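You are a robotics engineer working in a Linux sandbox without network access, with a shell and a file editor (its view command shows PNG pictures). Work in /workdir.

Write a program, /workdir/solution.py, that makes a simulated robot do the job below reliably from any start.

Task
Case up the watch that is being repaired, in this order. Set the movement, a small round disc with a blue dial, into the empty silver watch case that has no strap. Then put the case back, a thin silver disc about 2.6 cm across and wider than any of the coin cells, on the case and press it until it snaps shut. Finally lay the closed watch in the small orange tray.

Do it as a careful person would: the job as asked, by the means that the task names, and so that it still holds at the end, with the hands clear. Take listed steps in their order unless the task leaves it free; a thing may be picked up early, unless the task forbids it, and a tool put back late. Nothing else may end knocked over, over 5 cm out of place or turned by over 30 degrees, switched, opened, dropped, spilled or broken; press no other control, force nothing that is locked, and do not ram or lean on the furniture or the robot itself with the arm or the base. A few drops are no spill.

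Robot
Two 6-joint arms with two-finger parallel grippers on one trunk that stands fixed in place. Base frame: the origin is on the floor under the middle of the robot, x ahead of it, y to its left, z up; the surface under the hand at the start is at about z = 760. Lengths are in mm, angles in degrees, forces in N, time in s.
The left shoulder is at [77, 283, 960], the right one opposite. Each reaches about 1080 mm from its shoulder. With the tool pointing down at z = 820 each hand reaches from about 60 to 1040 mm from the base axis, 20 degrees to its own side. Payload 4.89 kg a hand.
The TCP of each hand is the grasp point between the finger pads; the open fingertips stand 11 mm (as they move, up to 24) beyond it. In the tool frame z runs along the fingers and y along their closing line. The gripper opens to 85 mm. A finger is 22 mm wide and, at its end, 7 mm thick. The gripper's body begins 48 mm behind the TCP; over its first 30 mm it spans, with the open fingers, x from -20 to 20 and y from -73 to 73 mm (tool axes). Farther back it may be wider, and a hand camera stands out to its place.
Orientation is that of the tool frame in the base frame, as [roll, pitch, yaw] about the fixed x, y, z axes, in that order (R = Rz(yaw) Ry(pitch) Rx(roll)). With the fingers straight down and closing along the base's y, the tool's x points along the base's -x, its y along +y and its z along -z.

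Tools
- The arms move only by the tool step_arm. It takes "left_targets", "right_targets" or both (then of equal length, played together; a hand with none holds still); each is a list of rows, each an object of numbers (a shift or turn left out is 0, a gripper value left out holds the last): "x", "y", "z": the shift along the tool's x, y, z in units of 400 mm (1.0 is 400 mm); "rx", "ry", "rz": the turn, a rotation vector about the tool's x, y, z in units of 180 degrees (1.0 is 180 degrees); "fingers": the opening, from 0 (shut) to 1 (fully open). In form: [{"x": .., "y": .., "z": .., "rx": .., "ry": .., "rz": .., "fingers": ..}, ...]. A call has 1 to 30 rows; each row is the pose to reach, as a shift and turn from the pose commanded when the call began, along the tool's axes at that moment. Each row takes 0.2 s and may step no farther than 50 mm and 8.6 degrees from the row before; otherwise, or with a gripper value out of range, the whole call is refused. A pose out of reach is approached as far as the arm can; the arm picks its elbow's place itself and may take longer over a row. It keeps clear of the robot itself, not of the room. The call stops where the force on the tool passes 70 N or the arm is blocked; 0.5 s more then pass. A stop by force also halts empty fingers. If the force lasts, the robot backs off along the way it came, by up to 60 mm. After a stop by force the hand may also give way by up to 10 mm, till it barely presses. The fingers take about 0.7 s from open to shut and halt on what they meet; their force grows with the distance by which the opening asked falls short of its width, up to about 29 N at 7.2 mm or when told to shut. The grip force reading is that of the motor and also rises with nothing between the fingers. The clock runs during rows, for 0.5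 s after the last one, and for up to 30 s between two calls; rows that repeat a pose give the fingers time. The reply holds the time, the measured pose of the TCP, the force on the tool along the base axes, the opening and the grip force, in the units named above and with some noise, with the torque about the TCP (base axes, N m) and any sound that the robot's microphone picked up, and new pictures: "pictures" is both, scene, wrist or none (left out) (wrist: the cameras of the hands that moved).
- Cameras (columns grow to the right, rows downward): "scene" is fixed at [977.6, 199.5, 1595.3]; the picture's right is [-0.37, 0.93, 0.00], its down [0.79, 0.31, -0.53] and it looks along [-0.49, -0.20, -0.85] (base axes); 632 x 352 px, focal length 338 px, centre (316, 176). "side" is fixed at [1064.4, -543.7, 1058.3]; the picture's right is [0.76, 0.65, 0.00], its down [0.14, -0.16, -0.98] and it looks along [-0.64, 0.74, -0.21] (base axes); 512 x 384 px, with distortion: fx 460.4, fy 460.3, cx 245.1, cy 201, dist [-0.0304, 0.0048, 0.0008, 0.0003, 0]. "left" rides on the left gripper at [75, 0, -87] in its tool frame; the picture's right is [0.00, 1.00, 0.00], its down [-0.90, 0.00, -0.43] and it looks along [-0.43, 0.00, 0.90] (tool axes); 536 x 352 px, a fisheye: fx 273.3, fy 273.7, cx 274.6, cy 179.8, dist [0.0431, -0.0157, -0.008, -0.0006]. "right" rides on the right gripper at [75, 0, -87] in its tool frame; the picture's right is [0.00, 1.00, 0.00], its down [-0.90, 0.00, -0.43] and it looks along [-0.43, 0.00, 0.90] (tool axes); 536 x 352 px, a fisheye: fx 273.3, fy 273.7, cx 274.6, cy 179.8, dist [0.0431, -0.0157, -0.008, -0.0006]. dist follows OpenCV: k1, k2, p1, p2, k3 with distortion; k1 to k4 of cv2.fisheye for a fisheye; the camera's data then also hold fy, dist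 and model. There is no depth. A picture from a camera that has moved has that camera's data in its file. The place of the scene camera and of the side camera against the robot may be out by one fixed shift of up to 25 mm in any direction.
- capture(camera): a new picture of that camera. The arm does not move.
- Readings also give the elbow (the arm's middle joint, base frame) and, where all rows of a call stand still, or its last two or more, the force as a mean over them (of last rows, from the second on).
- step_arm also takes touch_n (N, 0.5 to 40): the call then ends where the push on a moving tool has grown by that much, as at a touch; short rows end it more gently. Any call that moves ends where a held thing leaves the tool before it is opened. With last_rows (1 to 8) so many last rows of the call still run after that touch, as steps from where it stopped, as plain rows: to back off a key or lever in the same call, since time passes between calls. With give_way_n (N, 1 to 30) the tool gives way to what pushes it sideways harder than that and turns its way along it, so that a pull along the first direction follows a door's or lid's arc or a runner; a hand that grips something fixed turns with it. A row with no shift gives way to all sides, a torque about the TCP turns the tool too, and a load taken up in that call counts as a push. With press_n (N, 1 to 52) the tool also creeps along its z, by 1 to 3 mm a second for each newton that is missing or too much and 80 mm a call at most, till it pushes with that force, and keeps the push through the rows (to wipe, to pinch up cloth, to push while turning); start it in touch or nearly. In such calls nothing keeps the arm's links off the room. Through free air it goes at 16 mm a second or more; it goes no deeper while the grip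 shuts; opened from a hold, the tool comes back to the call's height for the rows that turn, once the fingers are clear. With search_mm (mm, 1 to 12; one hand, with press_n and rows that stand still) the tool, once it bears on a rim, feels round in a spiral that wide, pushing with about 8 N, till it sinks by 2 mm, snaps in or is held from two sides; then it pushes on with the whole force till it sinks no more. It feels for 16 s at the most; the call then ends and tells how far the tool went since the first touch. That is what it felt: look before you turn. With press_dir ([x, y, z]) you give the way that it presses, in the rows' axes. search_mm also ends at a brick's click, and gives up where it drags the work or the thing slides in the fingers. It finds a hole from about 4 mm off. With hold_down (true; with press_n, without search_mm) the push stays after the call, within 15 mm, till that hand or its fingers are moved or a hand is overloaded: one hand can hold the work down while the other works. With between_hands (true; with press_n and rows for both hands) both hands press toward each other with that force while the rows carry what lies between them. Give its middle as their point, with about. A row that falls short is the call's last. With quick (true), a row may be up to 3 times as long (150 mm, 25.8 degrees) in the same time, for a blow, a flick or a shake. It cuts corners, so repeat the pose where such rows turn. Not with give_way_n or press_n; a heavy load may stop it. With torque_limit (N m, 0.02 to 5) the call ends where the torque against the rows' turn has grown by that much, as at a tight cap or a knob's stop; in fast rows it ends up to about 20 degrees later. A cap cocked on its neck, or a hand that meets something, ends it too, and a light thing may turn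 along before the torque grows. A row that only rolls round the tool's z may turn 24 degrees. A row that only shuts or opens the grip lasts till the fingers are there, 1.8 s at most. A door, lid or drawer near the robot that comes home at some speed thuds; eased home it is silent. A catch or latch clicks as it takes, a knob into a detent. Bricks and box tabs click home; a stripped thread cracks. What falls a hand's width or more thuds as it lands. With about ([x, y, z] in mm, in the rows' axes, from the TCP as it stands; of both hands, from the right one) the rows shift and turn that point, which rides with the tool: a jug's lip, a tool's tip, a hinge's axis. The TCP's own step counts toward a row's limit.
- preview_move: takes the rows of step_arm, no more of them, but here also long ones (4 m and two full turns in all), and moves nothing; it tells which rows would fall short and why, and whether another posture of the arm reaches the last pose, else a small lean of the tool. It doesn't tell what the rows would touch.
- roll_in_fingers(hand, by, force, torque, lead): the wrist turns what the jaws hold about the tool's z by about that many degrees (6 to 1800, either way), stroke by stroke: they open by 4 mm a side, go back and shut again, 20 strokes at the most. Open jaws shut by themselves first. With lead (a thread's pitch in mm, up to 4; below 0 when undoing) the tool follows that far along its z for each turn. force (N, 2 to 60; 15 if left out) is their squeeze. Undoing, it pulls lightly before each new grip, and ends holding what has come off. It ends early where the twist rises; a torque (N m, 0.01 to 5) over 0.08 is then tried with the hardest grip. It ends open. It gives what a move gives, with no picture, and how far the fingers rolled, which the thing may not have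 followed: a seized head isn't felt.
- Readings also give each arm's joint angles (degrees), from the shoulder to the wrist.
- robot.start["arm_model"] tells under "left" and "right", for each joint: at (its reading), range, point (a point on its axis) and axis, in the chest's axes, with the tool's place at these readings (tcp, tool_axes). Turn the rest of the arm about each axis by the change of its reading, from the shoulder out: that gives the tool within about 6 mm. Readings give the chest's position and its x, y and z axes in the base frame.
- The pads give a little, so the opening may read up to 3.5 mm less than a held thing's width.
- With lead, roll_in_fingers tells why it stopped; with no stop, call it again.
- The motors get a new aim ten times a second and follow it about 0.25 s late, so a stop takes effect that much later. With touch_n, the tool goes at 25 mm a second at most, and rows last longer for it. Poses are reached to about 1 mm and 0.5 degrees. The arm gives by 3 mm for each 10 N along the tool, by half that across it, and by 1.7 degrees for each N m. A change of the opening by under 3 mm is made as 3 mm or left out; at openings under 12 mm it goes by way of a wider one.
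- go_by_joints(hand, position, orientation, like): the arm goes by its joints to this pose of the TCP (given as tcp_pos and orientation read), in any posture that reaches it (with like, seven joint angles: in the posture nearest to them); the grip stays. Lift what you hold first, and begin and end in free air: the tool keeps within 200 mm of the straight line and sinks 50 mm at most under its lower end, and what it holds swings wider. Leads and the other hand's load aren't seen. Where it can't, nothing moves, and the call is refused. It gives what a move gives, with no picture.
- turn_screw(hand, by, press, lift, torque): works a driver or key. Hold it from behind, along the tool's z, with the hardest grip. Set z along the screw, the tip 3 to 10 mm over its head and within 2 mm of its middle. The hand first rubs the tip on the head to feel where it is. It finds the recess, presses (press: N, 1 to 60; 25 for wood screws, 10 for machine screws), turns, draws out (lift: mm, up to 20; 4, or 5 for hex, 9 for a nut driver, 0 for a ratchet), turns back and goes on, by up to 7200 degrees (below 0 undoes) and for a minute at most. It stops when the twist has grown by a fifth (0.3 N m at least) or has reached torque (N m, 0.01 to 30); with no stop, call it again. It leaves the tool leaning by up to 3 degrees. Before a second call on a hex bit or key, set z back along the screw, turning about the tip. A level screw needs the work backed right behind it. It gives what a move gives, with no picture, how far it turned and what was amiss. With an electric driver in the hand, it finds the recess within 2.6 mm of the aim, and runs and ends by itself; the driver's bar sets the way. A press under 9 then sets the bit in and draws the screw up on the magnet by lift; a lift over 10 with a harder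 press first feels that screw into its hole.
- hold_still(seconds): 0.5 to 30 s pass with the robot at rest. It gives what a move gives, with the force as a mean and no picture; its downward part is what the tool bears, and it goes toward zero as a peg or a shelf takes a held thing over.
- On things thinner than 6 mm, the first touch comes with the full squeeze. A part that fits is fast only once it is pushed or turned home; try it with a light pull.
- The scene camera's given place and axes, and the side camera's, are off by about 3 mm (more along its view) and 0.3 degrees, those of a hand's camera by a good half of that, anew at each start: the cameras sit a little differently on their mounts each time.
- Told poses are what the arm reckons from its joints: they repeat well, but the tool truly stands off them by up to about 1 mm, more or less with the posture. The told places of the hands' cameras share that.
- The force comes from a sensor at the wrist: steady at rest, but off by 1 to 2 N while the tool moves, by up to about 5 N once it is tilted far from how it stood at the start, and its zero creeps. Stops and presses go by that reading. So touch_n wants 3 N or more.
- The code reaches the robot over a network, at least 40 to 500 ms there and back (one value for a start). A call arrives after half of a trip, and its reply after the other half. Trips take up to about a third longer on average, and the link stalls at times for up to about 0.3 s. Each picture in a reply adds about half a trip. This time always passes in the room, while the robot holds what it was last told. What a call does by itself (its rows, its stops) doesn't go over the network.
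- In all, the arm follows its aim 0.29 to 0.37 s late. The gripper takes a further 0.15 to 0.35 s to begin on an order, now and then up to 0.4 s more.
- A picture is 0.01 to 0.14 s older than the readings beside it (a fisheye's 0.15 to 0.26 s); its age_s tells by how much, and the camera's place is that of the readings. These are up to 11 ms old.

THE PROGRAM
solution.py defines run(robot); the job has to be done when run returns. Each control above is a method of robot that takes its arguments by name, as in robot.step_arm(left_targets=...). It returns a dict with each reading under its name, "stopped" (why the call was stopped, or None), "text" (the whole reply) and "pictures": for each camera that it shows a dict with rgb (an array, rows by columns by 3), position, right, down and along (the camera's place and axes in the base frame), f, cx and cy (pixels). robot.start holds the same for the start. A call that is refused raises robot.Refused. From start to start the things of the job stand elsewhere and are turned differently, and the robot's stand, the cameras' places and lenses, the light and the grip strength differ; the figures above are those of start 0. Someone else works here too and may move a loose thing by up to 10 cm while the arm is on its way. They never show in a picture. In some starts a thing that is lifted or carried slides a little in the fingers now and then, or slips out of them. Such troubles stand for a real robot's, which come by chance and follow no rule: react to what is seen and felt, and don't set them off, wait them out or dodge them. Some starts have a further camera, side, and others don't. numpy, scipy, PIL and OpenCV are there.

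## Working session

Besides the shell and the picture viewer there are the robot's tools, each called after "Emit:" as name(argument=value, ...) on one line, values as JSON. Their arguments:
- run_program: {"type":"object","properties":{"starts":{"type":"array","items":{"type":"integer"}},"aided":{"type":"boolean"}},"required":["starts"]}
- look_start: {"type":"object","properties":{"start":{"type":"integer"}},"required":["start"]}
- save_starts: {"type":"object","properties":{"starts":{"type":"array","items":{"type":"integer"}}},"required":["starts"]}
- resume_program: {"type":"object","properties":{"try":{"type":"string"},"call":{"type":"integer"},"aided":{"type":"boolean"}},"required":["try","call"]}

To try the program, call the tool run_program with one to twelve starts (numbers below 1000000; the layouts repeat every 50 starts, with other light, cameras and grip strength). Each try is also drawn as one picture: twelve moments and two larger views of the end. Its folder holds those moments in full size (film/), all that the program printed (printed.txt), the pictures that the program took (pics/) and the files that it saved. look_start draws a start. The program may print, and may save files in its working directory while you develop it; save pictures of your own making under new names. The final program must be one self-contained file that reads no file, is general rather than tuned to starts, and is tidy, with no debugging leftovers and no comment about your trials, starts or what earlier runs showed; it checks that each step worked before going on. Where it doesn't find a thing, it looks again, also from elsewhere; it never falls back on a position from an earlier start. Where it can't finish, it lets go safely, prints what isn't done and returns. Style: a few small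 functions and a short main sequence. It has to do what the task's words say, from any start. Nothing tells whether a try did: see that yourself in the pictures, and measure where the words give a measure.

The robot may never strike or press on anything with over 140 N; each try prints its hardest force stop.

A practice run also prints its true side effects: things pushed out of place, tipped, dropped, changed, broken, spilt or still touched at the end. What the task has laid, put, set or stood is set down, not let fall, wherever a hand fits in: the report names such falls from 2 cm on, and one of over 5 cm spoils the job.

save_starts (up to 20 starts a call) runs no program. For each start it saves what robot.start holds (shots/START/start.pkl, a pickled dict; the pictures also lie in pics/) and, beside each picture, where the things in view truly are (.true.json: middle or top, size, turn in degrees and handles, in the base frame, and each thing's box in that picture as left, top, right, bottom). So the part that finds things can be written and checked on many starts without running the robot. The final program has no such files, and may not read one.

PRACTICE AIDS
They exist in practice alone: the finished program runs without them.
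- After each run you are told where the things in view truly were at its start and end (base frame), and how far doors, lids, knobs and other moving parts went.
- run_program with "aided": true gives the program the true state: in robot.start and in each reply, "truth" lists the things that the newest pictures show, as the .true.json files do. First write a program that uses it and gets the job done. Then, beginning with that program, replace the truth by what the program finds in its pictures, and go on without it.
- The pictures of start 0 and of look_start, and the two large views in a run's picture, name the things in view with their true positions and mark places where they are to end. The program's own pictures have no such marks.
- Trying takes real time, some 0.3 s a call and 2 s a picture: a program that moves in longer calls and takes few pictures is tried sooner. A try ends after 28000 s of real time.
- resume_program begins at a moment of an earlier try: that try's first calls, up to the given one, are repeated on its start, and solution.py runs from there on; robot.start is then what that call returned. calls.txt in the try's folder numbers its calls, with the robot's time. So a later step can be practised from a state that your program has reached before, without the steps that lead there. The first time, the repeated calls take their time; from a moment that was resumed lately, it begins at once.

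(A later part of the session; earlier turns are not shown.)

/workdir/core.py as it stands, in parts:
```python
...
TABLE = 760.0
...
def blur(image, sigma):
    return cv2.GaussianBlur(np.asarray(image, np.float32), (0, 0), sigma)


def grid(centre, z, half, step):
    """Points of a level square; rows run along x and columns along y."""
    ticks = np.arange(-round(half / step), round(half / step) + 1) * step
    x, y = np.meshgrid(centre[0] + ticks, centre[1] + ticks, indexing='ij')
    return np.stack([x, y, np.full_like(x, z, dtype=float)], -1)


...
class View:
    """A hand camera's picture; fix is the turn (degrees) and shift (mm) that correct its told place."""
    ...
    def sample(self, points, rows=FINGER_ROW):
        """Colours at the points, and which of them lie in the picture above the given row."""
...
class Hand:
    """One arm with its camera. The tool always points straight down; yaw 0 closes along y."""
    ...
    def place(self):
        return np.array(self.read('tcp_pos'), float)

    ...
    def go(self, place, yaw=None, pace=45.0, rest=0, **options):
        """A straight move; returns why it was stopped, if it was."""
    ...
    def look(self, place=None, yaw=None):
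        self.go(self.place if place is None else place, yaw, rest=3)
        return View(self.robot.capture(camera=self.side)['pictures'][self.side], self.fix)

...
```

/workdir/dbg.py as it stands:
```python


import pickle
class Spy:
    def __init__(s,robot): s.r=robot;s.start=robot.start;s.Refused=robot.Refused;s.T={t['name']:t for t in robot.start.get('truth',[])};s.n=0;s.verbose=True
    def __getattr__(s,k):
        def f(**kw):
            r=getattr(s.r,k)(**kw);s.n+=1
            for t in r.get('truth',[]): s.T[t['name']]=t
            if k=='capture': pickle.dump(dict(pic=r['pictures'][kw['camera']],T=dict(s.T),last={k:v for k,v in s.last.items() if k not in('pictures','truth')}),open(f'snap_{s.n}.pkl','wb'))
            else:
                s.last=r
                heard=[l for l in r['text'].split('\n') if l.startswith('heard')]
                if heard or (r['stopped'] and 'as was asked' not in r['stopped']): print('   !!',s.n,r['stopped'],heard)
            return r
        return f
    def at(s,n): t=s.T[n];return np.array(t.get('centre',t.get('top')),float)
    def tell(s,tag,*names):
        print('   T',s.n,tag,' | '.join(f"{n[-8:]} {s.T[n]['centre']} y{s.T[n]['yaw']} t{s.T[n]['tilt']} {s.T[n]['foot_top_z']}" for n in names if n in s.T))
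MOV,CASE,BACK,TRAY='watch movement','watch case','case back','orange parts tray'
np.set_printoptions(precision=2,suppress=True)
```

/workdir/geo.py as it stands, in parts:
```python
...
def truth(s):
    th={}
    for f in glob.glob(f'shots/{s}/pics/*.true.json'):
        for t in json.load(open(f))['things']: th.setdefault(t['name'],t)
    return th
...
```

Emit:
run_program(starts=[0,1,2,4,5,6], aided=true)

```text
start 0: the program ran to its end; ended at 209 s after 128 calls; force stops 0; side effects: none; picture: runs/021_start0/film.png
truly, at the start (base frame, mm): watch movement middle [867.0, 109.0, 762.0], turned 90.0 degrees; watch case well top [454.0, -134.0, 763.0], turned -126.0 degrees; watch case middle [454.0, -134.0, 763.0], turned -48.0 degrees; orange parts tray top [457.0, -41.0, 763.0], turned 86.0 degrees; lid middle [866.0, 439.0, 968.0], turned 70.0 degrees; press lever middle [789.0, 266.0, 850.0], turned to 0.0 degrees (shut -59.0, open 7.0); lid middle [565.0, -375.0, 970.0], turned 90.0 degrees; drink bottle middle [866.0, 439.0, 866.0], turned 70.0 degrees; lid middle [672.0, 488.0, 801.0], turned 76.0 degrees; worn strap middle [723.0, 378.0, 761.0], turned -10.0 degrees; worn strap end middle [743.0, 374.0, 761.0], turned to -0.0 degrees (shut -70.0, open 70.0); leather strap middle middle [731.0, 403.0, 762.0], turned to 0.0 degrees (shut -70.0, open 70.0); leather strap middle [705.0, 412.0, 762.0], turned 158.0 degrees; leather strap end middle [754.0, 393.0, 762.0], turned to 0.0 degrees (shut -70.0, open 70.0); mobile phone middle [811.0, 228.0, 826.0], turned 51.0 degrees; parts bag middle [782.0, 339.0, 765.0], its own corners [[809.0, 325.0, 763.0], [806.0, 357.0, 765.0], [758.0, 354.0, 766.0], [759.0, 322.0,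 767.0]], 100% lying open
truly, at the end (base frame, mm): watch movement middle [458.0, -41.0, 769.0], turned 111.0 degrees; watch case well top [458.0, -41.0, 767.0], turned -78.0 degrees; watch case middle [458.0, -41.0, 767.0], turned 0.0 degrees; orange parts tray top [457.0, -41.0, 763.0], turned 86.0 degrees; case back middle [458.0, -41.0, 772.0], turned 87.0 degrees; parts tray middle [457.0, -41.0, 769.0], turned 82.0 degrees; bar box lid middle [579.0, 50.0, 777.0], turned to -0.0 degrees (shut 0.0, open 170.0); movement holder middle [575.0, -135.0, 765.0], turned 90.0 degrees; spring bar box middle [578.0, 50.0, 768.0], turned 90.0 degrees; black watch short strap middle [617.0, -42.0, 762.0], turned to 0.6 degrees (shut -100.0, open 35.0); eyeglass loupe middle [600.0, -200.0, 776.0], turned 90.0 degrees; black chronograph middle [674.0, -31.0, 766.0], turned 99.0 degrees; black cap middle [415.0, 220.0, 765.0], turned 90.0 degrees; lid middle [565.0, -375.0, 970.0], turned 90.0 degrees; tape roll middle [733.0, -98.0, 784.0], turned 90.0 degrees; bracelet watch middle [720.0, 65.0, 773.0], turned 28.0 degrees
truly, parts that move: press lever turns from -59 (shut) to 7 (open) degrees: 0 at the start, 0 to 0 on the way, 0 at the end; worn strap end turns from -70 (shut) to 70 (open) degrees: -0 at the start, -0 to -0 on the way, -0 at the end; leather strap middle turns from -70 (shut) to 70 (open) degrees: 0 at the start, 0 to 0 on the way, 0 at the end; leather strap end turns from -70 (shut) to 70 (open) degrees: 0 at the start, 0 to 0 on the way, 0 at the end; press ram slides from -14 (shut) to 2 (open) mm: 0 at the start, 0 to 0 on the way, 0 at the end; cleaner cover turns from 0 (shut) to 100 (open) degrees: -0 at the start, -0 to -0 on the way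, -0 at the end; bar box lid turns from 0 (shut) to 170 (open) degrees: -0 at the start, -0 to -0 on the way, -0 at the end; tester arm turns from 0 (shut) to 36 (open) degrees: -0 at the start, -0 to -0 on the way, -0 at the end
calibrated [-0.36  0.32 -1.01 -1.78 -1.06 -2.8 ] 0.075 784.21
measured [866.2  107.98] 10.58 0.73
PICK watch movement touch 783.9599999999999 w 21.1 [865.6 107.8 784.2] 28.6
measured [ 452.95 -135.02] 13.43 0.9
   T 36 c movement [482.0, -164.0, 783.0] y64.0 t2 [780.0, 786.0] | tch case [454.0, -134.0, 763.0] y-48.0 t0 [760.0, 767.0]
  in hand [-0.91 -0.41] 10.6 0.96 20.8
touch 791.24 [ 453.7 -135.   791. ]
measured [ 452.92 -134.95] 13.26 0.9
   T 55 after movement [454.0, -135.0, 765.0] y64.0 t7 [761.0, 770.0] | tch case [454.0, -134.0, 763.0] y-48.0 t0 [760.0, 767.0] | ase back [415.0, 220.0, 771.0] y90.0 t0 [770.0, 771.0]
measured [413.93 218.62] 13.14 0.76
PICK case back touch 783.4799999999999 w 25.6 [413.3 218.7 790.1] 29.1
measured [ 453.04 -135.34] 13.19 0.86
   T 74 c ase back [482.0, -164.0, 787.0] y42.0 t0 [786.0, 787.0] | tch case [454.0, -134.0, 763.0] y-48.0 t0 [760.0, 767.0]
  in hand [ 0.12 -1.36] 13.07 1.0 25.6
touch 790.72 [ 452.9 -133.7  790.6]
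measured [ 452.46 -135.7 ] 13.7 0.81
   T 83 after movement [453.0, -135.0, 765.0] y65.0 t9 [761.0, 770.0] | tch case [453.0, -134.0, 763.0] y-48.0 t0 [760.0, 767.0] | ase back [454.0, -134.0, 769.0] y39.0 t0 [768.0, 769.0]
top 793.65
   !! 100 None ['heard: snap']
PRESS 13 [0.6, 0.4, 40.6] [ 452.8 -135.9  792. ] [ 452.46 -135.7 ] True
   T 103 pressed movement [451.0, -132.0, 765.0] y63.0 t6 [760.0, 769.0] | tch case [451.0, -132.0, 763.0] y-48.0 t0 [760.0, 767.0] | ase back [451.0, -132.0, 768.0] y39.0 t0 [767.0, 768.0]
measured [ 449.38 -132.65] 13.52 0.72
PICK watch case touch 782.9499999999999 w 26.9 [ 449.2 -131.9  784.8] 28.8
tray touch 789.0600000000001 26.9
   T 127 end movement [458.0, -41.0, 769.0] y111.0 t6 [765.0, 773.0] | tch case [458.0, -41.0, 767.0] y0.0 t0 [764.0, 771.0] | ase back [458.0, -41.0, 772.0] y87.0 t0 [771.0, 772.0]
{'name': 'orange parts tray', 'top': [457.0, -41.0, 763.0], 'size': [60.0, 50.0], 'yaw': 86.0}

start 1: the program ran to its end; ended at 254 s after 136 calls; force stops 1, the hardest at 70 N; side effects: none; picture: runs/021_start1/film.png
truly, at the start (base frame, mm): watch movement middle [817.0, 109.0, 762.0], turned 90.0 degrees; watch case well top [382.0, 306.0, 763.0], turned 27.0 degrees; watch case middle [382.0, 306.0, 763.0], turned 105.0 degrees; orange parts tray top [380.0, -202.0, 763.0], turned -163.0 degrees; tape roll middle [683.0, -98.0, 784.0], turned 90.0 degrees; display stand middle [697.0, -125.0, 794.0], turned 52.0 degrees; black chronograph middle [624.0, -31.0, 766.0], turned 99.0 degrees; mesh strap middle [692.0, -29.0, 764.0], turned 70.0 degrees; black watch long strap middle [697.0, -21.0, 762.0], turned to -0.3 degrees (shut -100.0, open 35.0); black watch short strap middle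 [567.0, -42.0, 762.0], turned to 0.6 degrees (shut -100.0, open 35.0); fitness band middle [753.0, -20.0, 769.0], turned 82.0 degrees; mesh strap middle middle [704.0, 4.0, 763.0], turned to 0.0 degrees (shut -90.0, open 90.0); strap buckle middle [666.0, 30.0, 764.0], turned 100.0 degrees; red nozzle middle [745.0, -69.0, 764.0], turned 155.0 degrees; bracelet watch middle [670.0, 65.0, 773.0], turned 28.0 degrees; lid middle [816.0, 439.0, 968.0], turned 70.0 degrees
truly, at the end (base frame, mm): watch movement middle [381.0, -203.0, 769.0], turned 66.0 degrees; watch case well top [380.0, -203.0, 767.0], turned 42.0 degrees; watch case middle [380.0, -203.0, 767.0], turned 120.0 degrees; orange parts tray top [380.0, -202.0, 763.0], turned -163.0 degrees; lid middle [515.0, -375.0, 970.0], turned 90.0 degrees; case back middle [380.0, -203.0, 772.0], turned 29.0 degrees; parts tray middle [380.0, -202.0, 769.0], turned -167.0 degrees; water bottle middle [515.0, -375.0, 866.0], turned 90.0 degrees; eyeglass loupe middle [550.0, -200.0, 776.0], turned 90.0 degrees; movement holder middle [525.0, -135.0, 765.0], turned 90.0 degrees; black watch short strap middle [567.0, -42.0, 762.0], turned to 0.6 degrees (shut -100.0, open 35.0); plastic beaker middle [515.0, -460.0, 815.0], turned 90.0 degrees; bar box lid middle [529.0, 50.0, 777.0], turned to -0.0 degrees (shut 0.0, open 170.0); spring bar box middle [528.0, 50.0, 768.0], turned 90.0 degrees; medium spring bar middle [533.0, 49.0, 765.0], turned 102.0 degrees; black chronograph middle [624.0, -31.0, 766.0], turned 99.0 degrees
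truly, parts that move: black watch long strap turns from -100 (shut) to 35 (open) degrees: -0.3 at the start, -0.3 to -0.3 on the way, -0.3 at the end; black watch short strap turns from -100 (shut) to 35 (open) degrees: 0.6 at the start, 0.6 to 0.6 on the way, 0.6 at the end; mesh strap middle turns from -90 (shut) to 90 (open) degrees: 0 at the start, 0 to 0 on the way, 0 at the end; worn strap end turns from -70 (shut) to 70 (open) degrees: -0.1 at the start, -0.1 to -0.1 on the way, -0.1 at the end; worn strap end turns from -70 (shut) to 70 (open) degrees: -0.1 at the start, -0.1 to -0.1 on the way, -0.1 at the end; worn strap end turns from -70 (shut) to 70 (open) degrees: -0 at the start, -0 to -0 on the way, -0 at the end; blue watch long strap turns from -100 (shut) to 35 (open) degrees: -0.1 at the start, -0.1 to -0.1 on the way, -0.1 at the end; rose watch short strap turns from -100 (shut) to 35 (open) degrees: -0 at the start, -0 to -0 on the way, -0 at the end
calibrated [-0.05 -0.08  0.02  0.34 -0.03  0.26] 0.076 783.93
measured [818.09 110.32] 10.58 0.71
PICK watch movement touch 784.22 w 21.1 [817.7 109.2 784.4] 34.6
measured [382.79 307.6 ] 13.63 0.82
   T 36 c movement [392.0, 267.0, 785.0] y45.0 t0 [782.0, 787.0] | tch case [382.0, 306.0, 763.0] y105.0 t0 [760.0, 767.0]
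  in hand [0.49 0.96] 10.81 1.0 21.1
touch 791.02 [382.6 306.4 790.9]
measured [382.6  307.88] 13.45 0.84
   T 45 after movement [382.0, 306.0, 765.0] y44.0 t8 [760.0, 770.0] | tch case [382.0, 306.0, 763.0] y106.0 t0 [760.0, 767.0] | ase back [365.0, 220.0, 771.0] y90.0 t0 [770.0, 771.0]
measured [365.49 221.5 ] 13.32 0.87
PICK case back touch 783.67 w 25.6 [365.5 221.6 790.7] 34.8
measured [382.66 307.76] 13.51 0.79
   T 64 c ase back [393.0, 267.0, 785.0] y16.0 t0 [784.0, 786.0] | tch case [382.0, 306.0, 763.0] y106.0 t0 [760.0, 767.0]
  in hand [0.32 1.45] 13.2 1.0 25.6
touch 790.63 [382.3 307.1 790.6]
measured [382.98 308.54] 13.65 0.76
   T 77 after movement [382.0, 307.0, 765.0] y46.0 t8 [760.0, 770.0] | tch case [382.0, 307.0, 763.0] y105.0 t0 [760.0, 767.0] | ase back [382.0, 307.0, 769.0] y15.0 t0 [768.0, 769.0]
top 793.4499999999999
   !! 91 stopped in row 3 (left hand): the force on the tool passed its limit at 70 N (the readings are from after the stop); the commanded pose is now the measured one ['heard: snap']
PRESS 10 [-0.2, 0.9, 2.1] [383.9 308.7 791.9] [382.98 308.54] True
   T 94 pressed movement [382.0, 307.0, 765.0] y51.0 t6 [761.0, 768.0] | tch case [382.0, 307.0, 763.0] y105.0 t0 [760.0, 767.0] | ase back [382.0, 307.0, 768.0] y15.0 t0 [767.0, 768.0]
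calibrated [-0.33 -0.21  0.3   0.05 -0.77  0.17] 0.11 784.1999999999999
measured [383.21 307.42] 13.66 0.76
PICK watch case touch 783.23 w 26.7 [383.1 307.3 784.8] 35.0
tray touch 788.88 26.7
   T 135 end movement [381.0, -203.0, 769.0] y66.0 t6 [765.0, 772.0] | tch case [380.0, -203.0, 767.0] y120.0 t0 [764.0, 771.0] | ase back [380.0, -203.0, 772.0] y29.0 t0 [771.0, 772.0]
{'name': 'orange parts tray', 'top': [380.0, -202.0, 763.0], 'size': [60.0, 50.0], 'yaw': -163.0}

start 2: the program ran to its end; ended at 251 s after 141 calls; force stops 1, the hardest at 70 N; side effects: none; picture: runs/021_start2/film.png
truly, at the start (base frame, mm): watch movement middle [817.0, 109.0, 762.0], turned 90.0 degrees; watch case well top [276.0, 120.0, 763.0], turned -152.0 degrees; watch case middle [276.0, 120.0, 763.0], turned -74.0 degrees; orange parts tray top [277.0, -192.0, 763.0], turned -114.0 degrees; lid middle [816.0, 439.0, 968.0], turned 70.0 degrees; lid middle [622.0, 488.0, 801.0], turned 76.0 degrees; clear tub middle [622.0, 488.0, 781.0], turned 76.0 degrees; lid middle [515.0, -375.0, 970.0], turned 90.0 degrees; display stand middle [697.0, -124.0, 794.0], turned 52.0 degrees; worn strap middle [660.0, 447.0, 761.0], turned 79.0 degrees; leather strap middle [655.0, 412.0, 762.0], turned 158.0 degrees; worn strap end middle [666.0, 478.0, 761.0], turned to -0.1 degrees (shut -70.0, open 70.0); tape roll middle [683.0, -97.0, 784.0], turned 90.0 degrees; drink bottle middle [816.0, 439.0, 866.0], turned 70.0 degrees; leather strap middle middle [680.0, 403.0, 762.0], turned to 0.0 degrees (shut -70.0, open 70.0); blue watch long strap middle [526.0, 394.0, 762.0], turned to -0.1 degrees (shut -100.0, open 35.0)
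truly, at the end (base frame, mm): watch movement middle [278.0, -193.0, 769.0], turned 116.0 degrees; watch case well top [278.0, -193.0, 767.0], turned -79.0 degrees; watch case middle [278.0, -193.0, 767.0], turned -1.0 degrees; orange parts tray top [277.0, -192.0, 763.0], turned -114.0 degrees; case back middle [278.0, -193.0, 772.0], turned 89.0 degrees; parts tray middle [277.0, -192.0, 769.0], turned -118.0 degrees; lid middle [515.0, -375.0, 970.0], turned 90.0 degrees; water bottle middle [515.0, -375.0, 866.0], turned 90.0 degrees; movement holder middle [525.0, -135.0, 765.0], turned 90.0 degrees; eyeglass loupe middle [550.0, -200.0, 776.0], turned 90.0 degrees; black watch short strap middle [567.0, -41.0, 762.0], turned to 0.6 degrees (shut -100.0, open 35.0); plastic beaker middle [515.0, -460.0, 815.0], turned 90.0 degrees; bar box lid middle [529.0, 50.0, 777.0], turned to -0.0 degrees (shut 0.0, open 170.0); spring bar box middle [528.0, 50.0, 768.0], turned 90.0 degrees; black chronograph middle [624.0, -31.0, 766.0], turned 99.0 degrees
truly, parts that move: worn strap end turns from -70 (shut) to 70 (open) degrees: -0.1 at the start, -0.1 to -0.1 on the way, -0.1 at the end; leather strap middle turns from -70 (shut) to 70 (open) degrees: 0 at the start, 0 to 0 on the way, 0 at the end; blue watch long strap turns from -100 (shut) to 35 (open) degrees: -0.1 at the start, -0.1 to -0.1 on the way, -0.1 at the end; press lever turns from -59 (shut) to 7 (open) degrees: 0 at the start, 0 to 0 on the way, 0 at the end; cleaner cover turns from 0 (shut) to 100 (open) degrees: -0 at the start, -0 to -0 on the way, -0 at the end; bar box lid turns from 0 (shut) to 170 (open) degrees: -0 at the start, -0 to -0 on the way, -0 at the end; tester arm turns from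 0 (shut) to 36 (open) degrees: -0 at the start, -0 to -0 on the way, -0 at the end; blue watch short strap turns from -100 (shut) to 35 (open) degrees: -0 at the start, -0 to -0 on the way, -0 at the end
calibrated [-0.15 -0.16  0.09 -0.18  0.03  0.14] 0.09 790.97
measured [817.96 107.44] 10.82 0.73
PICK watch movement touch 784.39 w 21.2 [818.1 107.  784.6] 34.1
measured [276.23 119.04] 13.72 0.79
   T 36 c movement [286.0, 84.0, 784.0] y46.0 t0 [782.0, 787.0] | tch case [276.0, 120.0, 763.0] y-74.0 t0 [760.0, 767.0]
  in hand [-0.1   0.48] 10.9 0.98 21.2
touch 791.3 [276.2 117.9 791.3]
measured [276.6  119.14] 13.51 0.86
   T 50 after movement [276.0, 121.0, 765.0] y45.0 t0 [763.0, 768.0] | tch case [276.0, 120.0, 763.0] y-74.0 t0 [760.0, 767.0] | ase back [365.0, 220.0, 771.0] y90.0 t0 [770.0, 771.0]
measured [365.07 218.98] 13.22 0.73
PICK case back touch 783.7 w 25.6 [365.2 218.8 790.7] 34.2
measured [276.55 119.  ] 13.52 0.74
   T 69 c ase back [287.0, 82.0, 786.0] y15.0 t0 [785.0, 787.0] | tch case [276.0, 120.0, 763.0] y-74.0 t0 [760.0, 767.0]
  in hand [ 0.58 -0.66] 13.25 1.0 25.6
touch 791.05 [276.  119.5 790.9]
measured [276.48 119.3 ] 13.8 0.56
   T 84 after movement [276.0, 121.0, 765.0] y45.0 t0 [763.0, 768.0] | tch case [276.0, 120.0, 763.0] y-74.0 t0 [760.0, 767.0] | ase back [276.0, 120.0, 769.0] y15.0 t0 [768.0, 769.0]
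top 793.9
   !! 96 stopped in row 3 (left hand): the force on the tool passed its limit at 70 N (the readings are from after the stop); the commanded pose is now the measured one ['heard: snap']
PRESS 8 [-0.3, -0.6, 1.8] [276.7 119.  792.7] [276.48 119.3 ] True
   T 99 pressed movement [277.0, 120.0, 765.0] y45.0 t6 [761.0, 769.0] | tch case [277.0, 120.0, 763.0] y-74.0 t0 [760.0, 767.0] | ase back [277.0, 120.0, 768.0] y15.0 t0 [767.0, 768.0]
calibrated [-0.32  0.37 -0.25 -2.06 -1.2   5.2 ] 0.163 784.21
measured [276.64 120.87] 13.71 0.42
PICK watch case touch 782.89 w 27.2 [276.3 121.3 784.7] 33.9
tray touch 788.9499999999999 27.2
   T 140 end movement [278.0, -193.0, 769.0] y116.0 t6 [765.0, 773.0] | tch case [278.0, -193.0, 767.0] y-1.0 t0 [764.0, 771.0] | ase back [278.0, -193.0, 772.0] y89.0 t0 [771.0, 772.0]
{'name': 'orange parts tray', 'top': [277.0, -192.0, 763.0], 'size': [60.0, 50.0], 'yaw': -114.0}

start 4: the program ran to its end; ended at 240 s after 135 calls; force stops 0; side effects: none; picture: runs/021_start4/film.png
truly, at the start (base frame, mm): watch movement middle [817.0, 159.0, 762.0], turned 90.0 degrees; watch case well top [455.0, 264.0, 763.0], turned 62.0 degrees; watch case middle [455.0, 264.0, 763.0], turned 140.0 degrees; orange parts tray top [320.0, -75.0, 763.0], turned -63.0 degrees; tape roll middle [683.0, -48.0, 784.0], turned 90.0 degrees; display stand middle [697.0, -75.0, 794.0], turned 52.0 degrees; black chronograph middle [624.0, 19.0, 766.0], turned 99.0 degrees; mesh strap middle [692.0, 21.0, 764.0], turned 70.0 degrees; black watch long strap middle [697.0, 29.0, 762.0], turned to -0.3 degrees (shut -100.0, open 35.0); black watch short strap middle [567.0, 8.0, 762.0], turned to 0.6 degrees (shut -100.0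, open 35.0); red nozzle middle [745.0, -19.0, 764.0], turned 155.0 degrees; fitness band middle [753.0, 30.0, 769.0], turned 82.0 degrees; eyeglass loupe middle [550.0, -150.0, 776.0], turned 90.0 degrees; movement holder middle [525.0, -85.0, 765.0], turned 90.0 degrees; mesh strap middle middle [704.0, 54.0, 763.0], turned to 0.0 degrees (shut -90.0, open 90.0); strap buckle middle [666.0, 80.0, 764.0], turned 100.0 degrees
truly, at the end (base frame, mm): watch movement middle [901.0, 132.0, 762.0], turned 102.0 degrees; watch case well top [374.0, 69.0, 763.0], turned 95.0 degrees; watch case middle [374.0, 69.0, 763.0], turned 173.0 degrees; orange parts tray top [320.0, -78.0, 763.0], turned -63.0 degrees; parts tray middle [320.0, -78.0, 769.0], turned -67.0 degrees; case back middle [374.0, 69.0, 768.0], turned 81.0 degrees; movement holder middle [525.0, -85.0, 765.0], turned 90.0 degrees; lid middle [515.0, -325.0, 970.0], turned 90.0 degrees; eyeglass loupe middle [550.0, -150.0, 776.0], turned 90.0 degrees; bar box lid middle [529.0, 100.0, 777.0], turned to -0.0 degrees (shut 0.0, open 170.0); water bottle middle [515.0, -325.0, 866.0], turned 90.0 degrees; black watch short strap middle [567.0, 8.0, 762.0], turned to 0.6 degrees (shut -100.0, open 35.0); cleaner cover middle [593.0, -690.0, 861.0], turned to -0.0 degrees (shut 0.0, open 100.0); spring bar box middle [528.0, 100.0, 768.0], turned 90.0 degrees; black chronograph middle [624.0, 19.0, 766.0], turned 99.0 degrees; tester arm middle [547.0, -485.0, 819.0], turned to -0.0 degrees (shut 0.0, open 36.0)
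truly, parts that move: black watch long strap turns from -100 (shut) to 35 (open) degrees: -0.3 at the start, -0.3 to -0.3 on the way, -0.3 at the end; black watch short strap turns from -100 (shut) to 35 (open) degrees: 0.6 at the start, 0.6 to 0.6 on the way, 0.6 at the end; mesh strap middle turns from -90 (shut) to 90 (open) degrees: 0 at the start, 0 to 0 on the way, 0 at the end; blue watch long strap turns from -100 (shut) to 35 (open) degrees: -0.1 at the start, -0.1 to -0.1 on the way, -0.1 at the end; worn strap end turns from -70 (shut) to 70 (open) degrees: -0.1 at the start, -0.1 to -0.1 on the way, -0.1 at the end; blue watch short strap turns from -100 (shut) to 35 (open) degrees: -0 at the start, -0 to -0 on the way, -0 at the end; leather strap middle turns from -70 (shut) to 70 (open) degrees: 0 at the start, 0 to 0 on the way, 0 at the end; bar box lid turns from 0 (shut) to 170 (open) degrees: -0 at the start, -0 to -0 on the way, -0 at the end
calibrated [-0.12  0.11 -0.06 -0.8   0.68  0.58] 0.08 784.05
measured [818.3  157.07] 10.59 0.0
MOVED watch movement [817. 159. 762.] [906. 129. 762.]
measured [905.55 127.53] 10.72 0.74
PICK watch movement touch 784.5500000000001 w 21.1 [905.8 127.8 784.4] 38.8
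   !! 37 stopped in row 4 (left hand): the held thing left the tool; the commanded pose is now the measured one []
measured [454.63 263.87] 13.67 0.94
   T 42 c movement [901.0, 132.0, 762.0] y102.0 t0 [760.0, 765.0] | tch case [455.0, 264.0, 763.0] y140.0 t0 [760.0, 767.0]
  in hand [-1.85 -1.21] 11.1 0.3 0.0
touch 791.14 [456.8 264.8 790.9]
measured [454.38 263.86] 13.59 0.94
   T 56 after movement [901.0, 132.0, 762.0] y102.0 t0 [760.0, 765.0] | tch case [455.0, 264.0, 763.0] y140.0 t0 [760.0, 767.0] | ase back [365.0, 270.0, 771.0] y90.0 t0 [770.0, 771.0]
measured [364.53 269.76] 13.25 0.74
PICK case back touch 783.77 w 25.7 [364.3 269.1 791. ] 39.1
measured [454.72 263.94] 13.59 0.91
   T 75 c ase back [485.0, 238.0, 785.0] y50.0 t0 [784.0, 785.0] | tch case [455.0, 264.0, 763.0] y140.0 t0 [760.0, 767.0]
  in hand [-0.1 -0.2] 13.25 1.0 25.7
touch 790.78 [455.2 264.5 790.6]
measured [454.86 264.19] 13.72 0.73
   T 92 after movement [901.0, 132.0, 762.0] y102.0 t0 [760.0, 765.0] | tch case [455.0, 264.0, 763.0] y142.0 t0 [760.0, 767.0] | ase back [455.0, 264.0, 769.0] y50.0 t0 [768.0, 769.0]
top 793.64
   !! 107 None ['heard: snap']
PRESS 11 [1.6, -1.1, 44.3] [455.1 264.4 792.2] [454.86 264.19] True
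   T 110 pressed movement [901.0, 132.0, 762.0] y102.0 t0 [760.0, 765.0] | tch case [453.0, 265.0, 763.0] y141.0 t0 [760.0, 767.0] | ase back [453.0, 265.0, 768.0] y50.0 t0 [767.0, 768.0]
measured [452.69 264.75] 13.7 0.82
PICK watch case touch 783.02 w 26.9 [452.4 265.4 785. ] 39.2
   !! 125 stopped in row 8 (left hand): the held thing left the tool; the commanded pose is now the measured one []
tray touch 788.34 0.0
   T 134 end movement [901.0, 132.0, 762.0] y102.0 t0 [760.0, 765.0] | tch case [374.0, 69.0, 763.0] y173.0 t0 [760.0, 767.0] | ase back [374.0, 69.0, 768.0] y81.0 t0 [767.0, 768.0]
{'name': 'orange parts tray', 'top': [320.0, -78.0, 763.0], 'size': [60.0, 50.0], 'yaw': -63.0}

start 5: the program ran to its end; ended at 218 s after 136 calls; force stops 0; side effects: none; picture: runs/021_start5/film.png
truly, at the start (base frame, mm): watch movement middle [817.0, 59.0, 762.0], turned 90.0 degrees; watch case well top [472.0, 164.0, 763.0], turned -150.0 degrees; watch case middle [472.0, 164.0, 763.0], turned -72.0 degrees; orange parts tray top [332.0, -158.0, 763.0], turned -32.0 degrees; eyeglass loupe middle [550.0, -250.0, 776.0], turned 90.0 degrees; movement holder middle [525.0, -185.0, 765.0], turned 90.0 degrees; lid middle [515.0, -425.0, 970.0], turned 90.0 degrees; tape roll middle [683.0, -148.0, 784.0], turned 90.0 degrees; lid middle [622.0, 438.0, 801.0], turned 76.0 degrees; display stand middle [697.0, -175.0, 794.0], turned 52.0 degrees; lid middle [816.0, 389.0, 968.0], turned 70.0 degrees; water bottle middle [515.0, -425.0, 866.0], turned 90.0 degrees; black watch short strap middle [567.0, -92.0, 762.0], turned to 0.6 degrees (shut -100.0, open 35.0); black chronograph middle [624.0, -81.0, 766.0], turned 99.0 degrees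; clear tub middle [622.0, 438.0, 781.0], turned 76.0 degrees; scent bottle middle [740.0, -334.0, 809.0], turned 85.0 degrees
truly, at the end (base frame, mm): watch movement middle [332.0, -158.0, 769.0], turned 178.0 degrees; watch case well top [332.0, -158.0, 767.0], turned -19.0 degrees; watch case middle [332.0, -158.0, 767.0], turned 59.0 degrees; orange parts tray top [332.0, -158.0, 763.0], turned -32.0 degrees; case back middle [332.0, -158.0, 772.0], turned 154.0 degrees; parts tray middle [332.0, -158.0, 769.0], turned -36.0 degrees; movement holder middle [525.0, -185.0, 765.0], turned 90.0 degrees; lid middle [515.0, -425.0, 970.0], turned 90.0 degrees; eyeglass loupe middle [550.0, -250.0, 776.0], turned 90.0 degrees; bar box lid middle [529.0, 0.0, 777.0], turned to -0.0 degrees (shut 0.0, open 170.0); black watch short strap middle [567.0, -92.0, 762.0], turned to 0.6 degrees (shut -100.0, open 35.0); spring bar box middle [528.0, 0.0, 768.0], turned 90.0 degrees; water bottle middle [515.0, -425.0, 866.0], turned 90.0 degrees; black chronograph middle [624.0, -81.0, 766.0], turned 99.0 degrees; black cap middle [365.0, 170.0, 765.0], turned 90.0 degrees; tape roll middle [683.0, -148.0, 784.0], turned 90.0 degrees
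truly, parts that move: black watch short strap turns from -100 (shut) to 35 (open) degrees: 0.6 at the start, 0.6 to 0.6 on the way, 0.6 at the end; black watch long strap turns from -100 (shut) to 35 (open) degrees: -0.3 at the start, -0.3 to -0.3 on the way, -0.3 at the end; press lever turns from -59 (shut) to 7 (open) degrees: 0 at the start, 0 to 0 on the way, 0 at the end; worn strap end turns from -70 (shut) to 70 (open) degrees: -0.1 at the start, -0.1 to -0.1 on the way, -0.1 at the end; blue watch long strap turns from -100 (shut) to 35 (open) degrees: -0.1 at the start, -0.1 to -0.1 on the way, -0.1 at the end; leather strap middle turns from -70 (shut) to 70 (open) degrees: 0 at the start, 0 to 0 on the way, 0 at the end; tester arm turns from 0 (shut) to 36 (open) degrees: -0 at the start, -0 to -0 on the way, -0 at the end; cleaner cover turns from 0 (shut) to 100 (open) degrees: -0 at the start, -0 to -0 on the way, -0 at the end
calibrated [-0.06  0.18  0.18  0.36  1.64 -4.04] 0.094 783.6
measured [818.31  57.76] 10.61 0.79
PICK watch movement touch 783.53 w 21.2 [817.3  57.  783.8] 23.5
measured [473.52 163.07] 13.53 1.0
   T 36 c movement [484.0, 127.0, 784.0] y48.0 t0 [782.0, 787.0] | tch case [472.0, 164.0, 763.0] y-72.0 t0 [760.0, 767.0]
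  in hand [ 0.83 -0.19] 10.7 1.0 21.2
touch 791.0300000000001 [472.8 163.5 790.7]
measured [473.42 163.43] 13.43 0.97
   T 46 after movement [472.0, 164.0, 765.0] y48.0 t8 [761.0, 769.0] | tch case [472.0, 164.0, 763.0] y-71.0 t0 [760.0, 767.0] | ase back [365.0, 170.0, 771.0] y90.0 t0 [770.0, 771.0]
measured [366.18 169.61] 13.25 0.72
PICK case back touch 782.93 w 25.6 [366.3 168.8 789.8] 23.4
measured [473.37 162.91] 13.56 0.94
   T 65 c ase back [485.0, 128.0, 786.0] y19.0 t0 [785.0, 787.0] | tch case [472.0, 164.0, 763.0] y-71.0 t0 [760.0, 767.0]
  in hand [0.68 0.81] 13.03 1.0 25.6
touch 790.65 [472.6 162.1 790.5]
measured [474.56 163.51] 13.6 0.88
   T 75 after movement [474.0, 165.0, 765.0] y49.0 t8 [761.0, 769.0] | tch case [473.0, 164.0, 763.0] y-69.0 t0 [760.0, 767.0] | ase back [473.0, 165.0, 769.0] y26.0 t0 [768.0, 769.0]
top 793.34
   !! 91 None ['heard: snap']
PRESS 12 [-2.2, 1.4, 46.4] [474.9 163.2 791.9] [474.56 163.51] True
   T 94 pressed movement [470.0, 166.0, 765.0] y49.0 t7 [761.0, 769.0] | tch case [470.0, 166.0, 763.0] y-69.0 t0 [760.0, 767.0] | ase back [470.0, 166.0, 768.0] y26.0 t0 [767.0, 768.0]
calibrated [ 0.05  0.41 -0.01  0.38 -0.19  2.61] 0.108 783.89
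measured [470.18 165.85] 13.63 0.88
PICK watch case touch 783.19 w 27.3 [470.3 165.9 785. ] 23.9
tray touch 789.03 27.3
   T 135 end movement [332.0, -158.0, 769.0] y178.0 t6 [765.0, 773.0] | tch case [332.0, -158.0, 767.0] y59.0 t0 [764.0, 771.0] | ase back [332.0, -158.0, 772.0] y154.0 t0 [771.0, 772.0]
{'name': 'orange parts tray', 'top': [332.0, -158.0, 763.0], 'size': [60.0, 50.0], 'yaw': -32.0}

start 6: the program ran to its end; ended at 184 s after 122 calls; force stops 0; side effects: none; picture: runs/021_start6/film.png
truly, at the start (base frame, mm): watch movement middle [812.0, 82.0, 762.0], turned -177.0 degrees; watch case well top [444.0, 218.0, 763.0], turned -115.0 degrees; watch case middle [444.0, 218.0, 763.0], turned -37.0 degrees; orange parts tray top [364.0, 12.0, 763.0], turned -71.0 degrees; lid middle [622.0, 488.0, 801.0], turned 76.0 degrees; blue watch long strap middle [526.0, 394.0, 762.0], turned to -0.1 degrees (shut -100.0, open 35.0); stopped watch middle [520.0, 330.0, 765.0], turned 176.0 degrees; tape roll middle [683.0, -98.0, 784.0], turned 90.0 degrees; clear tub middle [622.0, 488.0, 781.0], turned 76.0 degrees; display stand middle [697.0, -125.0, 794.0], turned 52.0 degrees; blue watch short strap middle [518.0, 277.0, 762.0], turned to -0.0 degrees (shut -100.0, open 35.0); eyeglass loupe middle [550.0, -200.0, 776.0], turned 90.0 degrees; leather strap middle [655.0, 412.0, 762.0], turned 158.0 degrees; movement holder middle [525.0, -135.0, 765.0], turned 90.0 degrees; lid middle [515.0, -375.0, 970.0], turned 90.0 degrees; black chronograph middle [624.0, -31.0, 766.0], turned 99.0 degrees
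truly, at the end (base frame, mm): watch movement middle [364.0, 12.0, 769.0], turned -150.0 degrees; watch case well top [364.0, 12.0, 767.0], turned -78.0 degrees; watch case middle [364.0, 12.0, 767.0], turned 0.0 degrees; orange parts tray top [364.0, 12.0, 763.0], turned -71.0 degrees; case back middle [364.0, 12.0, 772.0], turned 90.0 degrees; parts tray middle [364.0, 12.0, 769.0], turned -75.0 degrees; bar box lid middle [529.0, 50.0, 777.0], turned to -0.0 degrees (shut 0.0, open 170.0); spring bar box middle [528.0, 50.0, 768.0], turned 90.0 degrees; black cap middle [365.0, 220.0, 765.0], turned 90.0 degrees; black watch short strap middle [567.0, -42.0, 762.0], turned to 0.6 degrees (shut -100.0, open 35.0); movement holder middle [525.0, -135.0, 765.0], turned 90.0 degrees; black chronograph middle [624.0, -31.0, 766.0], turned 99.0 degrees; cleaner cover middle [593.0, -740.0, 861.0], turned to -0.0 degrees (shut 0.0, open 100.0); eyeglass loupe middle [550.0, -200.0, 776.0], turned 90.0 degrees; black watch head middle [635.0, 106.0, 766.0], turned 120.0 degrees; lid middle [515.0, -375.0, 970.0], turned 90.0 degrees
truly, parts that move: blue watch long strap turns from -100 (shut) to 35 (open) degrees: -0.1 at the start, -0.1 to -0.1 on the way, -0.1 at the end; blue watch short strap turns from -100 (shut) to 35 (open) degrees: -0 at the start, -0 to -0 on the way, -0 at the end; black watch short strap turns from -100 (shut) to 35 (open) degrees: 0.6 at the start, 0.6 to 0.6 on the way, 0.6 at the end; black watch long strap turns from -100 (shut) to 35 (open) degrees: -0.3 at the start, -0.3 to -0.3 on the way, -0.3 at the end; bar box lid turns from 0 (shut) to 170 (open) degrees: -0 at the start, -0 to -0 on the way, -0 at the end; press lever turns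 from -59 (shut) to 7 (open) degrees: 0 at the start, 0 to 0 on the way, 0 at the end; leather strap middle turns from -70 (shut) to 70 (open) degrees: 0 at the start, 0 to 0 on the way, 0 at the end; worn strap end turns from -70 (shut) to 70 (open) degrees: -0.1 at the start, -0.1 to -0.1 on the way, -0.1 at the end
calibrated [-0.23  0.11 -0.11 -0.62  0.31 -2.81] 0.115 784.19
measured [811.34  81.84] 10.71 0.82
PICK watch movement touch 784.09 w 21.2 [811.6  82.4 784.3] 38.5
measured [443.63 217.77] 13.59 0.91
   T 36 c movement [475.0, 193.0, 785.0] y176.0 t0 [782.0, 787.0] | tch case [444.0, 218.0, 763.0] y-37.0 t0 [760.0, 767.0]
  in hand [-0.53 -0.75] 10.89 0.98 21.2
touch 791.19 [444.4 218.7 791.1]
measured [443.2  217.74] 13.34 0.89
   T 44 after movement [444.0, 218.0, 765.0] y176.0 t0 [763.0, 768.0] | tch case [444.0, 218.0, 763.0] y-37.0 t0 [760.0, 767.0] | ase back [365.0, 220.0, 771.0] y90.0 t0 [770.0, 771.0]
measured [364.23 219.48] 13.25 0.84
PICK case back touch 783.2 w 25.5 [363.7 218.7 790.1] 37.7
measured [443.56 217.74] 13.44 0.94
   T 63 c ase back [477.0, 192.0, 786.0] y53.0 t0 [785.0, 786.0] | tch case [444.0, 218.0, 763.0] y-37.0 t0 [760.0, 767.0]
  in hand [-0.11 -1.43] 13.08 1.0 25.5
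touch 790.82 [443.5 219.5 790.7]
measured [443.73 218.08] 13.72 0.83
   T 78 after movement [444.0, 218.0, 765.0] y176.0 t0 [763.0, 768.0] | tch case [444.0, 218.0, 763.0] y-37.0 t0 [760.0, 767.0] | ase back [444.0, 218.0, 769.0] y53.0 t0 [768.0, 769.0]
top 793.59
   !! 94 None ['heard: snap']
PRESS 12 [-2.1, 0.0, 46.3] [444.1 218.  791.8] [443.73 218.08] True
   T 97 pressed movement [441.0, 219.0, 765.0] y174.0 t6 [760.0, 769.0] | tch case [441.0, 219.0, 763.0] y-36.0 t0 [760.0, 767.0] | ase back [441.0, 219.0, 768.0] y53.0 t0 [767.0, 768.0]
measured [440.94 219.59] 13.67 0.79
PICK watch case touch 782.8299999999999 w 26.9 [440.9 219.9 785. ] 37.5
tray touch 788.8 26.9
   T 121 end movement [364.0, 12.0, 769.0] y-150.0 t6 [765.0, 773.0] | tch case [364.0, 12.0, 767.0] y0.0 t0 [764.0, 771.0] | ase back [364.0, 12.0, 772.0] y90.0 t0 [771.0, 772.0]
{'name': 'orange parts tray', 'top': [364.0, 12.0, 763.0], 'size': [60.0, 50.0], 'yaw': -71.0}
```

```bash
cd /workdir
cp exp.py exp_aided.py
cat > t6.py <<'E'
from core import *;from data import *;import sys,time
def heights(first,second,step=1.5,half=260):
    way=(second.eye-first.eye)[:2];base=np.linalg.norm(way);along=way/base;across=np.array([-along[1],along[0]])
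    n=64
    a,b=np.meshgrid(np.arange(-half-n*step,half,step),np.arange(-half,half,step))
    plane=np.dstack([first.eye[:2]+[60,0]+a[...,None]*along+b[...,None]*across,np.full_like(a,TABLE-15)])
    (i1,o1),(i2,o2)=first.sample(plane,215),second.sample(plane,215)
    i2=i2*(i1[o1&o2].mean()/i2[o1&o2].mean())
    m=cv2.StereoSGBM_create(0,n,5,P1=8*3*25,P2=32*3*25,uniquenessRatio=15,speckleWindowSize=60,speckleRange=1,disp12MaxDiff=1)
    d=m.compute(np.clip(i1,0,255).astype(np.uint8),np.clip(i2,0,255).astype(np.uint8))/16
    cols=np.clip(np.arange(d.shape[1])-np.rint(d).astype(int),0,d.shape[1]-1)
    g=blur(i1.mean(-1),0.8);tex=np.abs(cv2.Sobel(g,cv2.CV_32F,1,0))/8>2.5
    ok=(d>0)&cv2.erode(o1.astype(np.uint8),np.ones((7,7))).astype(bool)&np.take_along_axis(cv2.erode(o2.astype(np.uint8),np.ones((7,7))).astype(bool),cols,1)&tex
    share=(d[ok]*step/(d[ok]*step+base))[:,None]
    return plane[ok]+share*(first.eye-plane[ok])
if __name__=='__main__':
  rows=[]
  for d in D[:8]:
    row=[]
    for h in 'lr':
        V=[View(S(d,f'st{h}{i}')['pic'],np.zeros(6)) for i in range(5)]
        t=time.time();P=np.vstack([heights(V[2],V[3]),heights(V[2],V[0])]);t=time.time()-t
        c=V[2].eye[:2]+[60,0];g=grid(c,760,200,2);im=np.clip(V[2].sample(g,352)[0],0,255).astype(np.uint8)[::-1,::-1,::-1]
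        H=np.zeros(g.shape[:2]);ij=np.rint((P[:,:2]-g[0,0,:2])/2).astype(int);k=(ij>=0).all(1)&(ij<len(H)).all(1)
        np.maximum.at(H,tuple(ij[k].T),P[k,2]-740)
        hm=cv2.applyColorMap(np.clip(H,0,255).astype(np.uint8),cv2.COLORMAP_TURBO)[::-1,::-1];hm[H[::-1,::-1]==0]=0
        row+=[im,hm]
    rows.append(np.hstack(row))
  print(t,len(P))
  cv2.imwrite('v/a.png',np.hstack([np.vstack(rows[:4]),np.vstack(rows[4:])]))
E
python t6.py
```

```text
0.1689448356628418 49403
```

View /workdir/v/a.png

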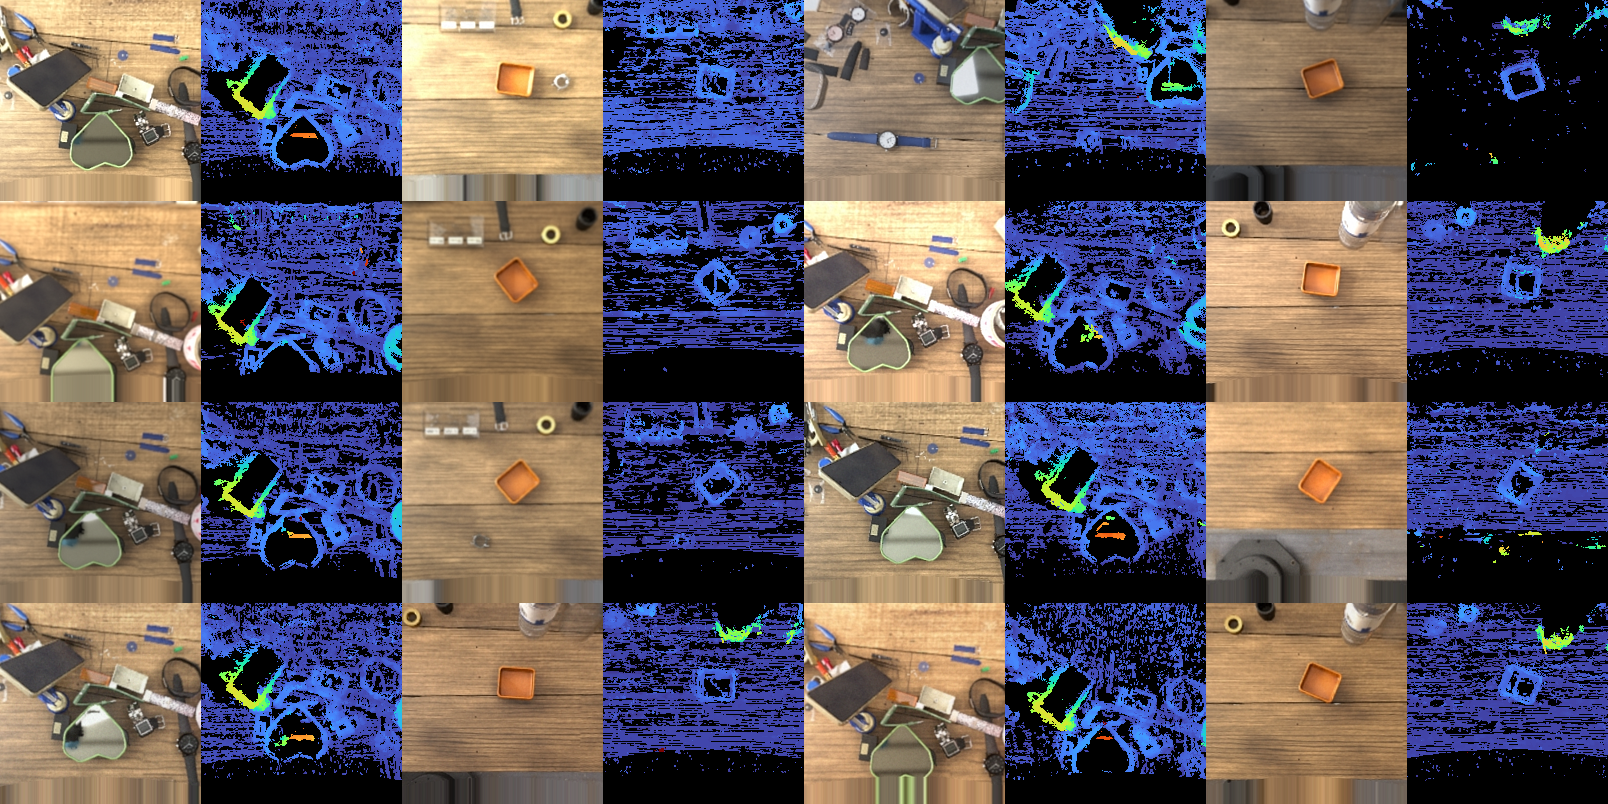

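```bash
cd /workdir && python - <<'E'
from geo import *
for s in range(40):
    T=truth(s);m=T.get('watch movement');
    if m and m['yaw']!=90: print(s,m['centre'],m['yaw'],T.get('mobile phone',{}).get('centre'))
E
cat > exp.py <<'E'
def run(robot):
    R=Spy(robot);L=Hand(R,'left');H=Hand(R,'right');out={}
    for h in (L,H): h.go([*h.place[:2],1080],fingers=26)
    L.go([330,680,1100])
    for h in (H,L):
        out['sv'+h.side]=[h.look([860-50*i,h.sign*(160+35*(i%2)),1050],0).picture for i in range(13)]
        if h is H: h.go([330,-680,1100])
    out['T']=dict(R.T)
    near=[R.at(n)[:2] for n in (CASE,BACK,TRAY)]
    spots=sorted(([x,y] for x in (300,380) for y in (-150,0,100,200,350)),key=lambda s:-min(np.linalg.norm(s-n) for n in near))
    for k,spot in enumerate(spots[:2]):
        L.go([*spot,900],0)
        poses=(([0,0,70],0),([0,0,70],-60),([0,0,70],60),([-50,0,70],0),([0,50,70],0),([-20,0,140],0),([-30,30,45],0))
        out[f'cal{k}']=[L.look(np.r_[spot,TABLE]+s,y).picture for s,y in poses]
        L.go([*spot,900],0)
    pickle.dump(out,open('out.pkl','wb'))
E
sed "s/if k=='capture': pickle/if k=='capture': s.verbose and pickle/; s/s.verbose=True/s.verbose=False/" dbg.py > dbgq.py; cat core.py dbgq.py exp.py > solution.py
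```

```text
6 [812.0, 82.0, 762.0] -177.0 None
8 [815.0, 142.0, 762.0] -133.0 None
13 [815.0, -28.0, 762.0] -105.0 None
15 [863.0, 48.0, 762.0] 141.0 None
16 [862.0, 35.0, 762.0] -99.0 [811.0, 178.0, 826.0]
17 [867.0, 28.0, 762.0] 24.0 None
18 [809.0, 5.0, 762.0] -133.0 [761.0, 178.0, 826.0]
20 [645.0, 268.0, 762.0] 24.0 [761.0, 228.0, 826.0]
21 [819.0, 52.0, 762.0] 23.0 None
23 [803.0, 109.0, 762.0] 115.0 None
26 [806.0, 3.0, 762.0] 72.0 [761.0, 179.0, 826.0]
27 [805.0, 84.0, 762.0] 69.0 None
30 [808.0, 77.0, 762.0] -3.0 None
32 [801.0, 127.0, 762.0] 8.0 None
34 [861.0, 88.0, 762.0] -112.0 None
36 [811.0, 32.0, 762.0] 144.0 [761.0, 178.0, 826.0]
```

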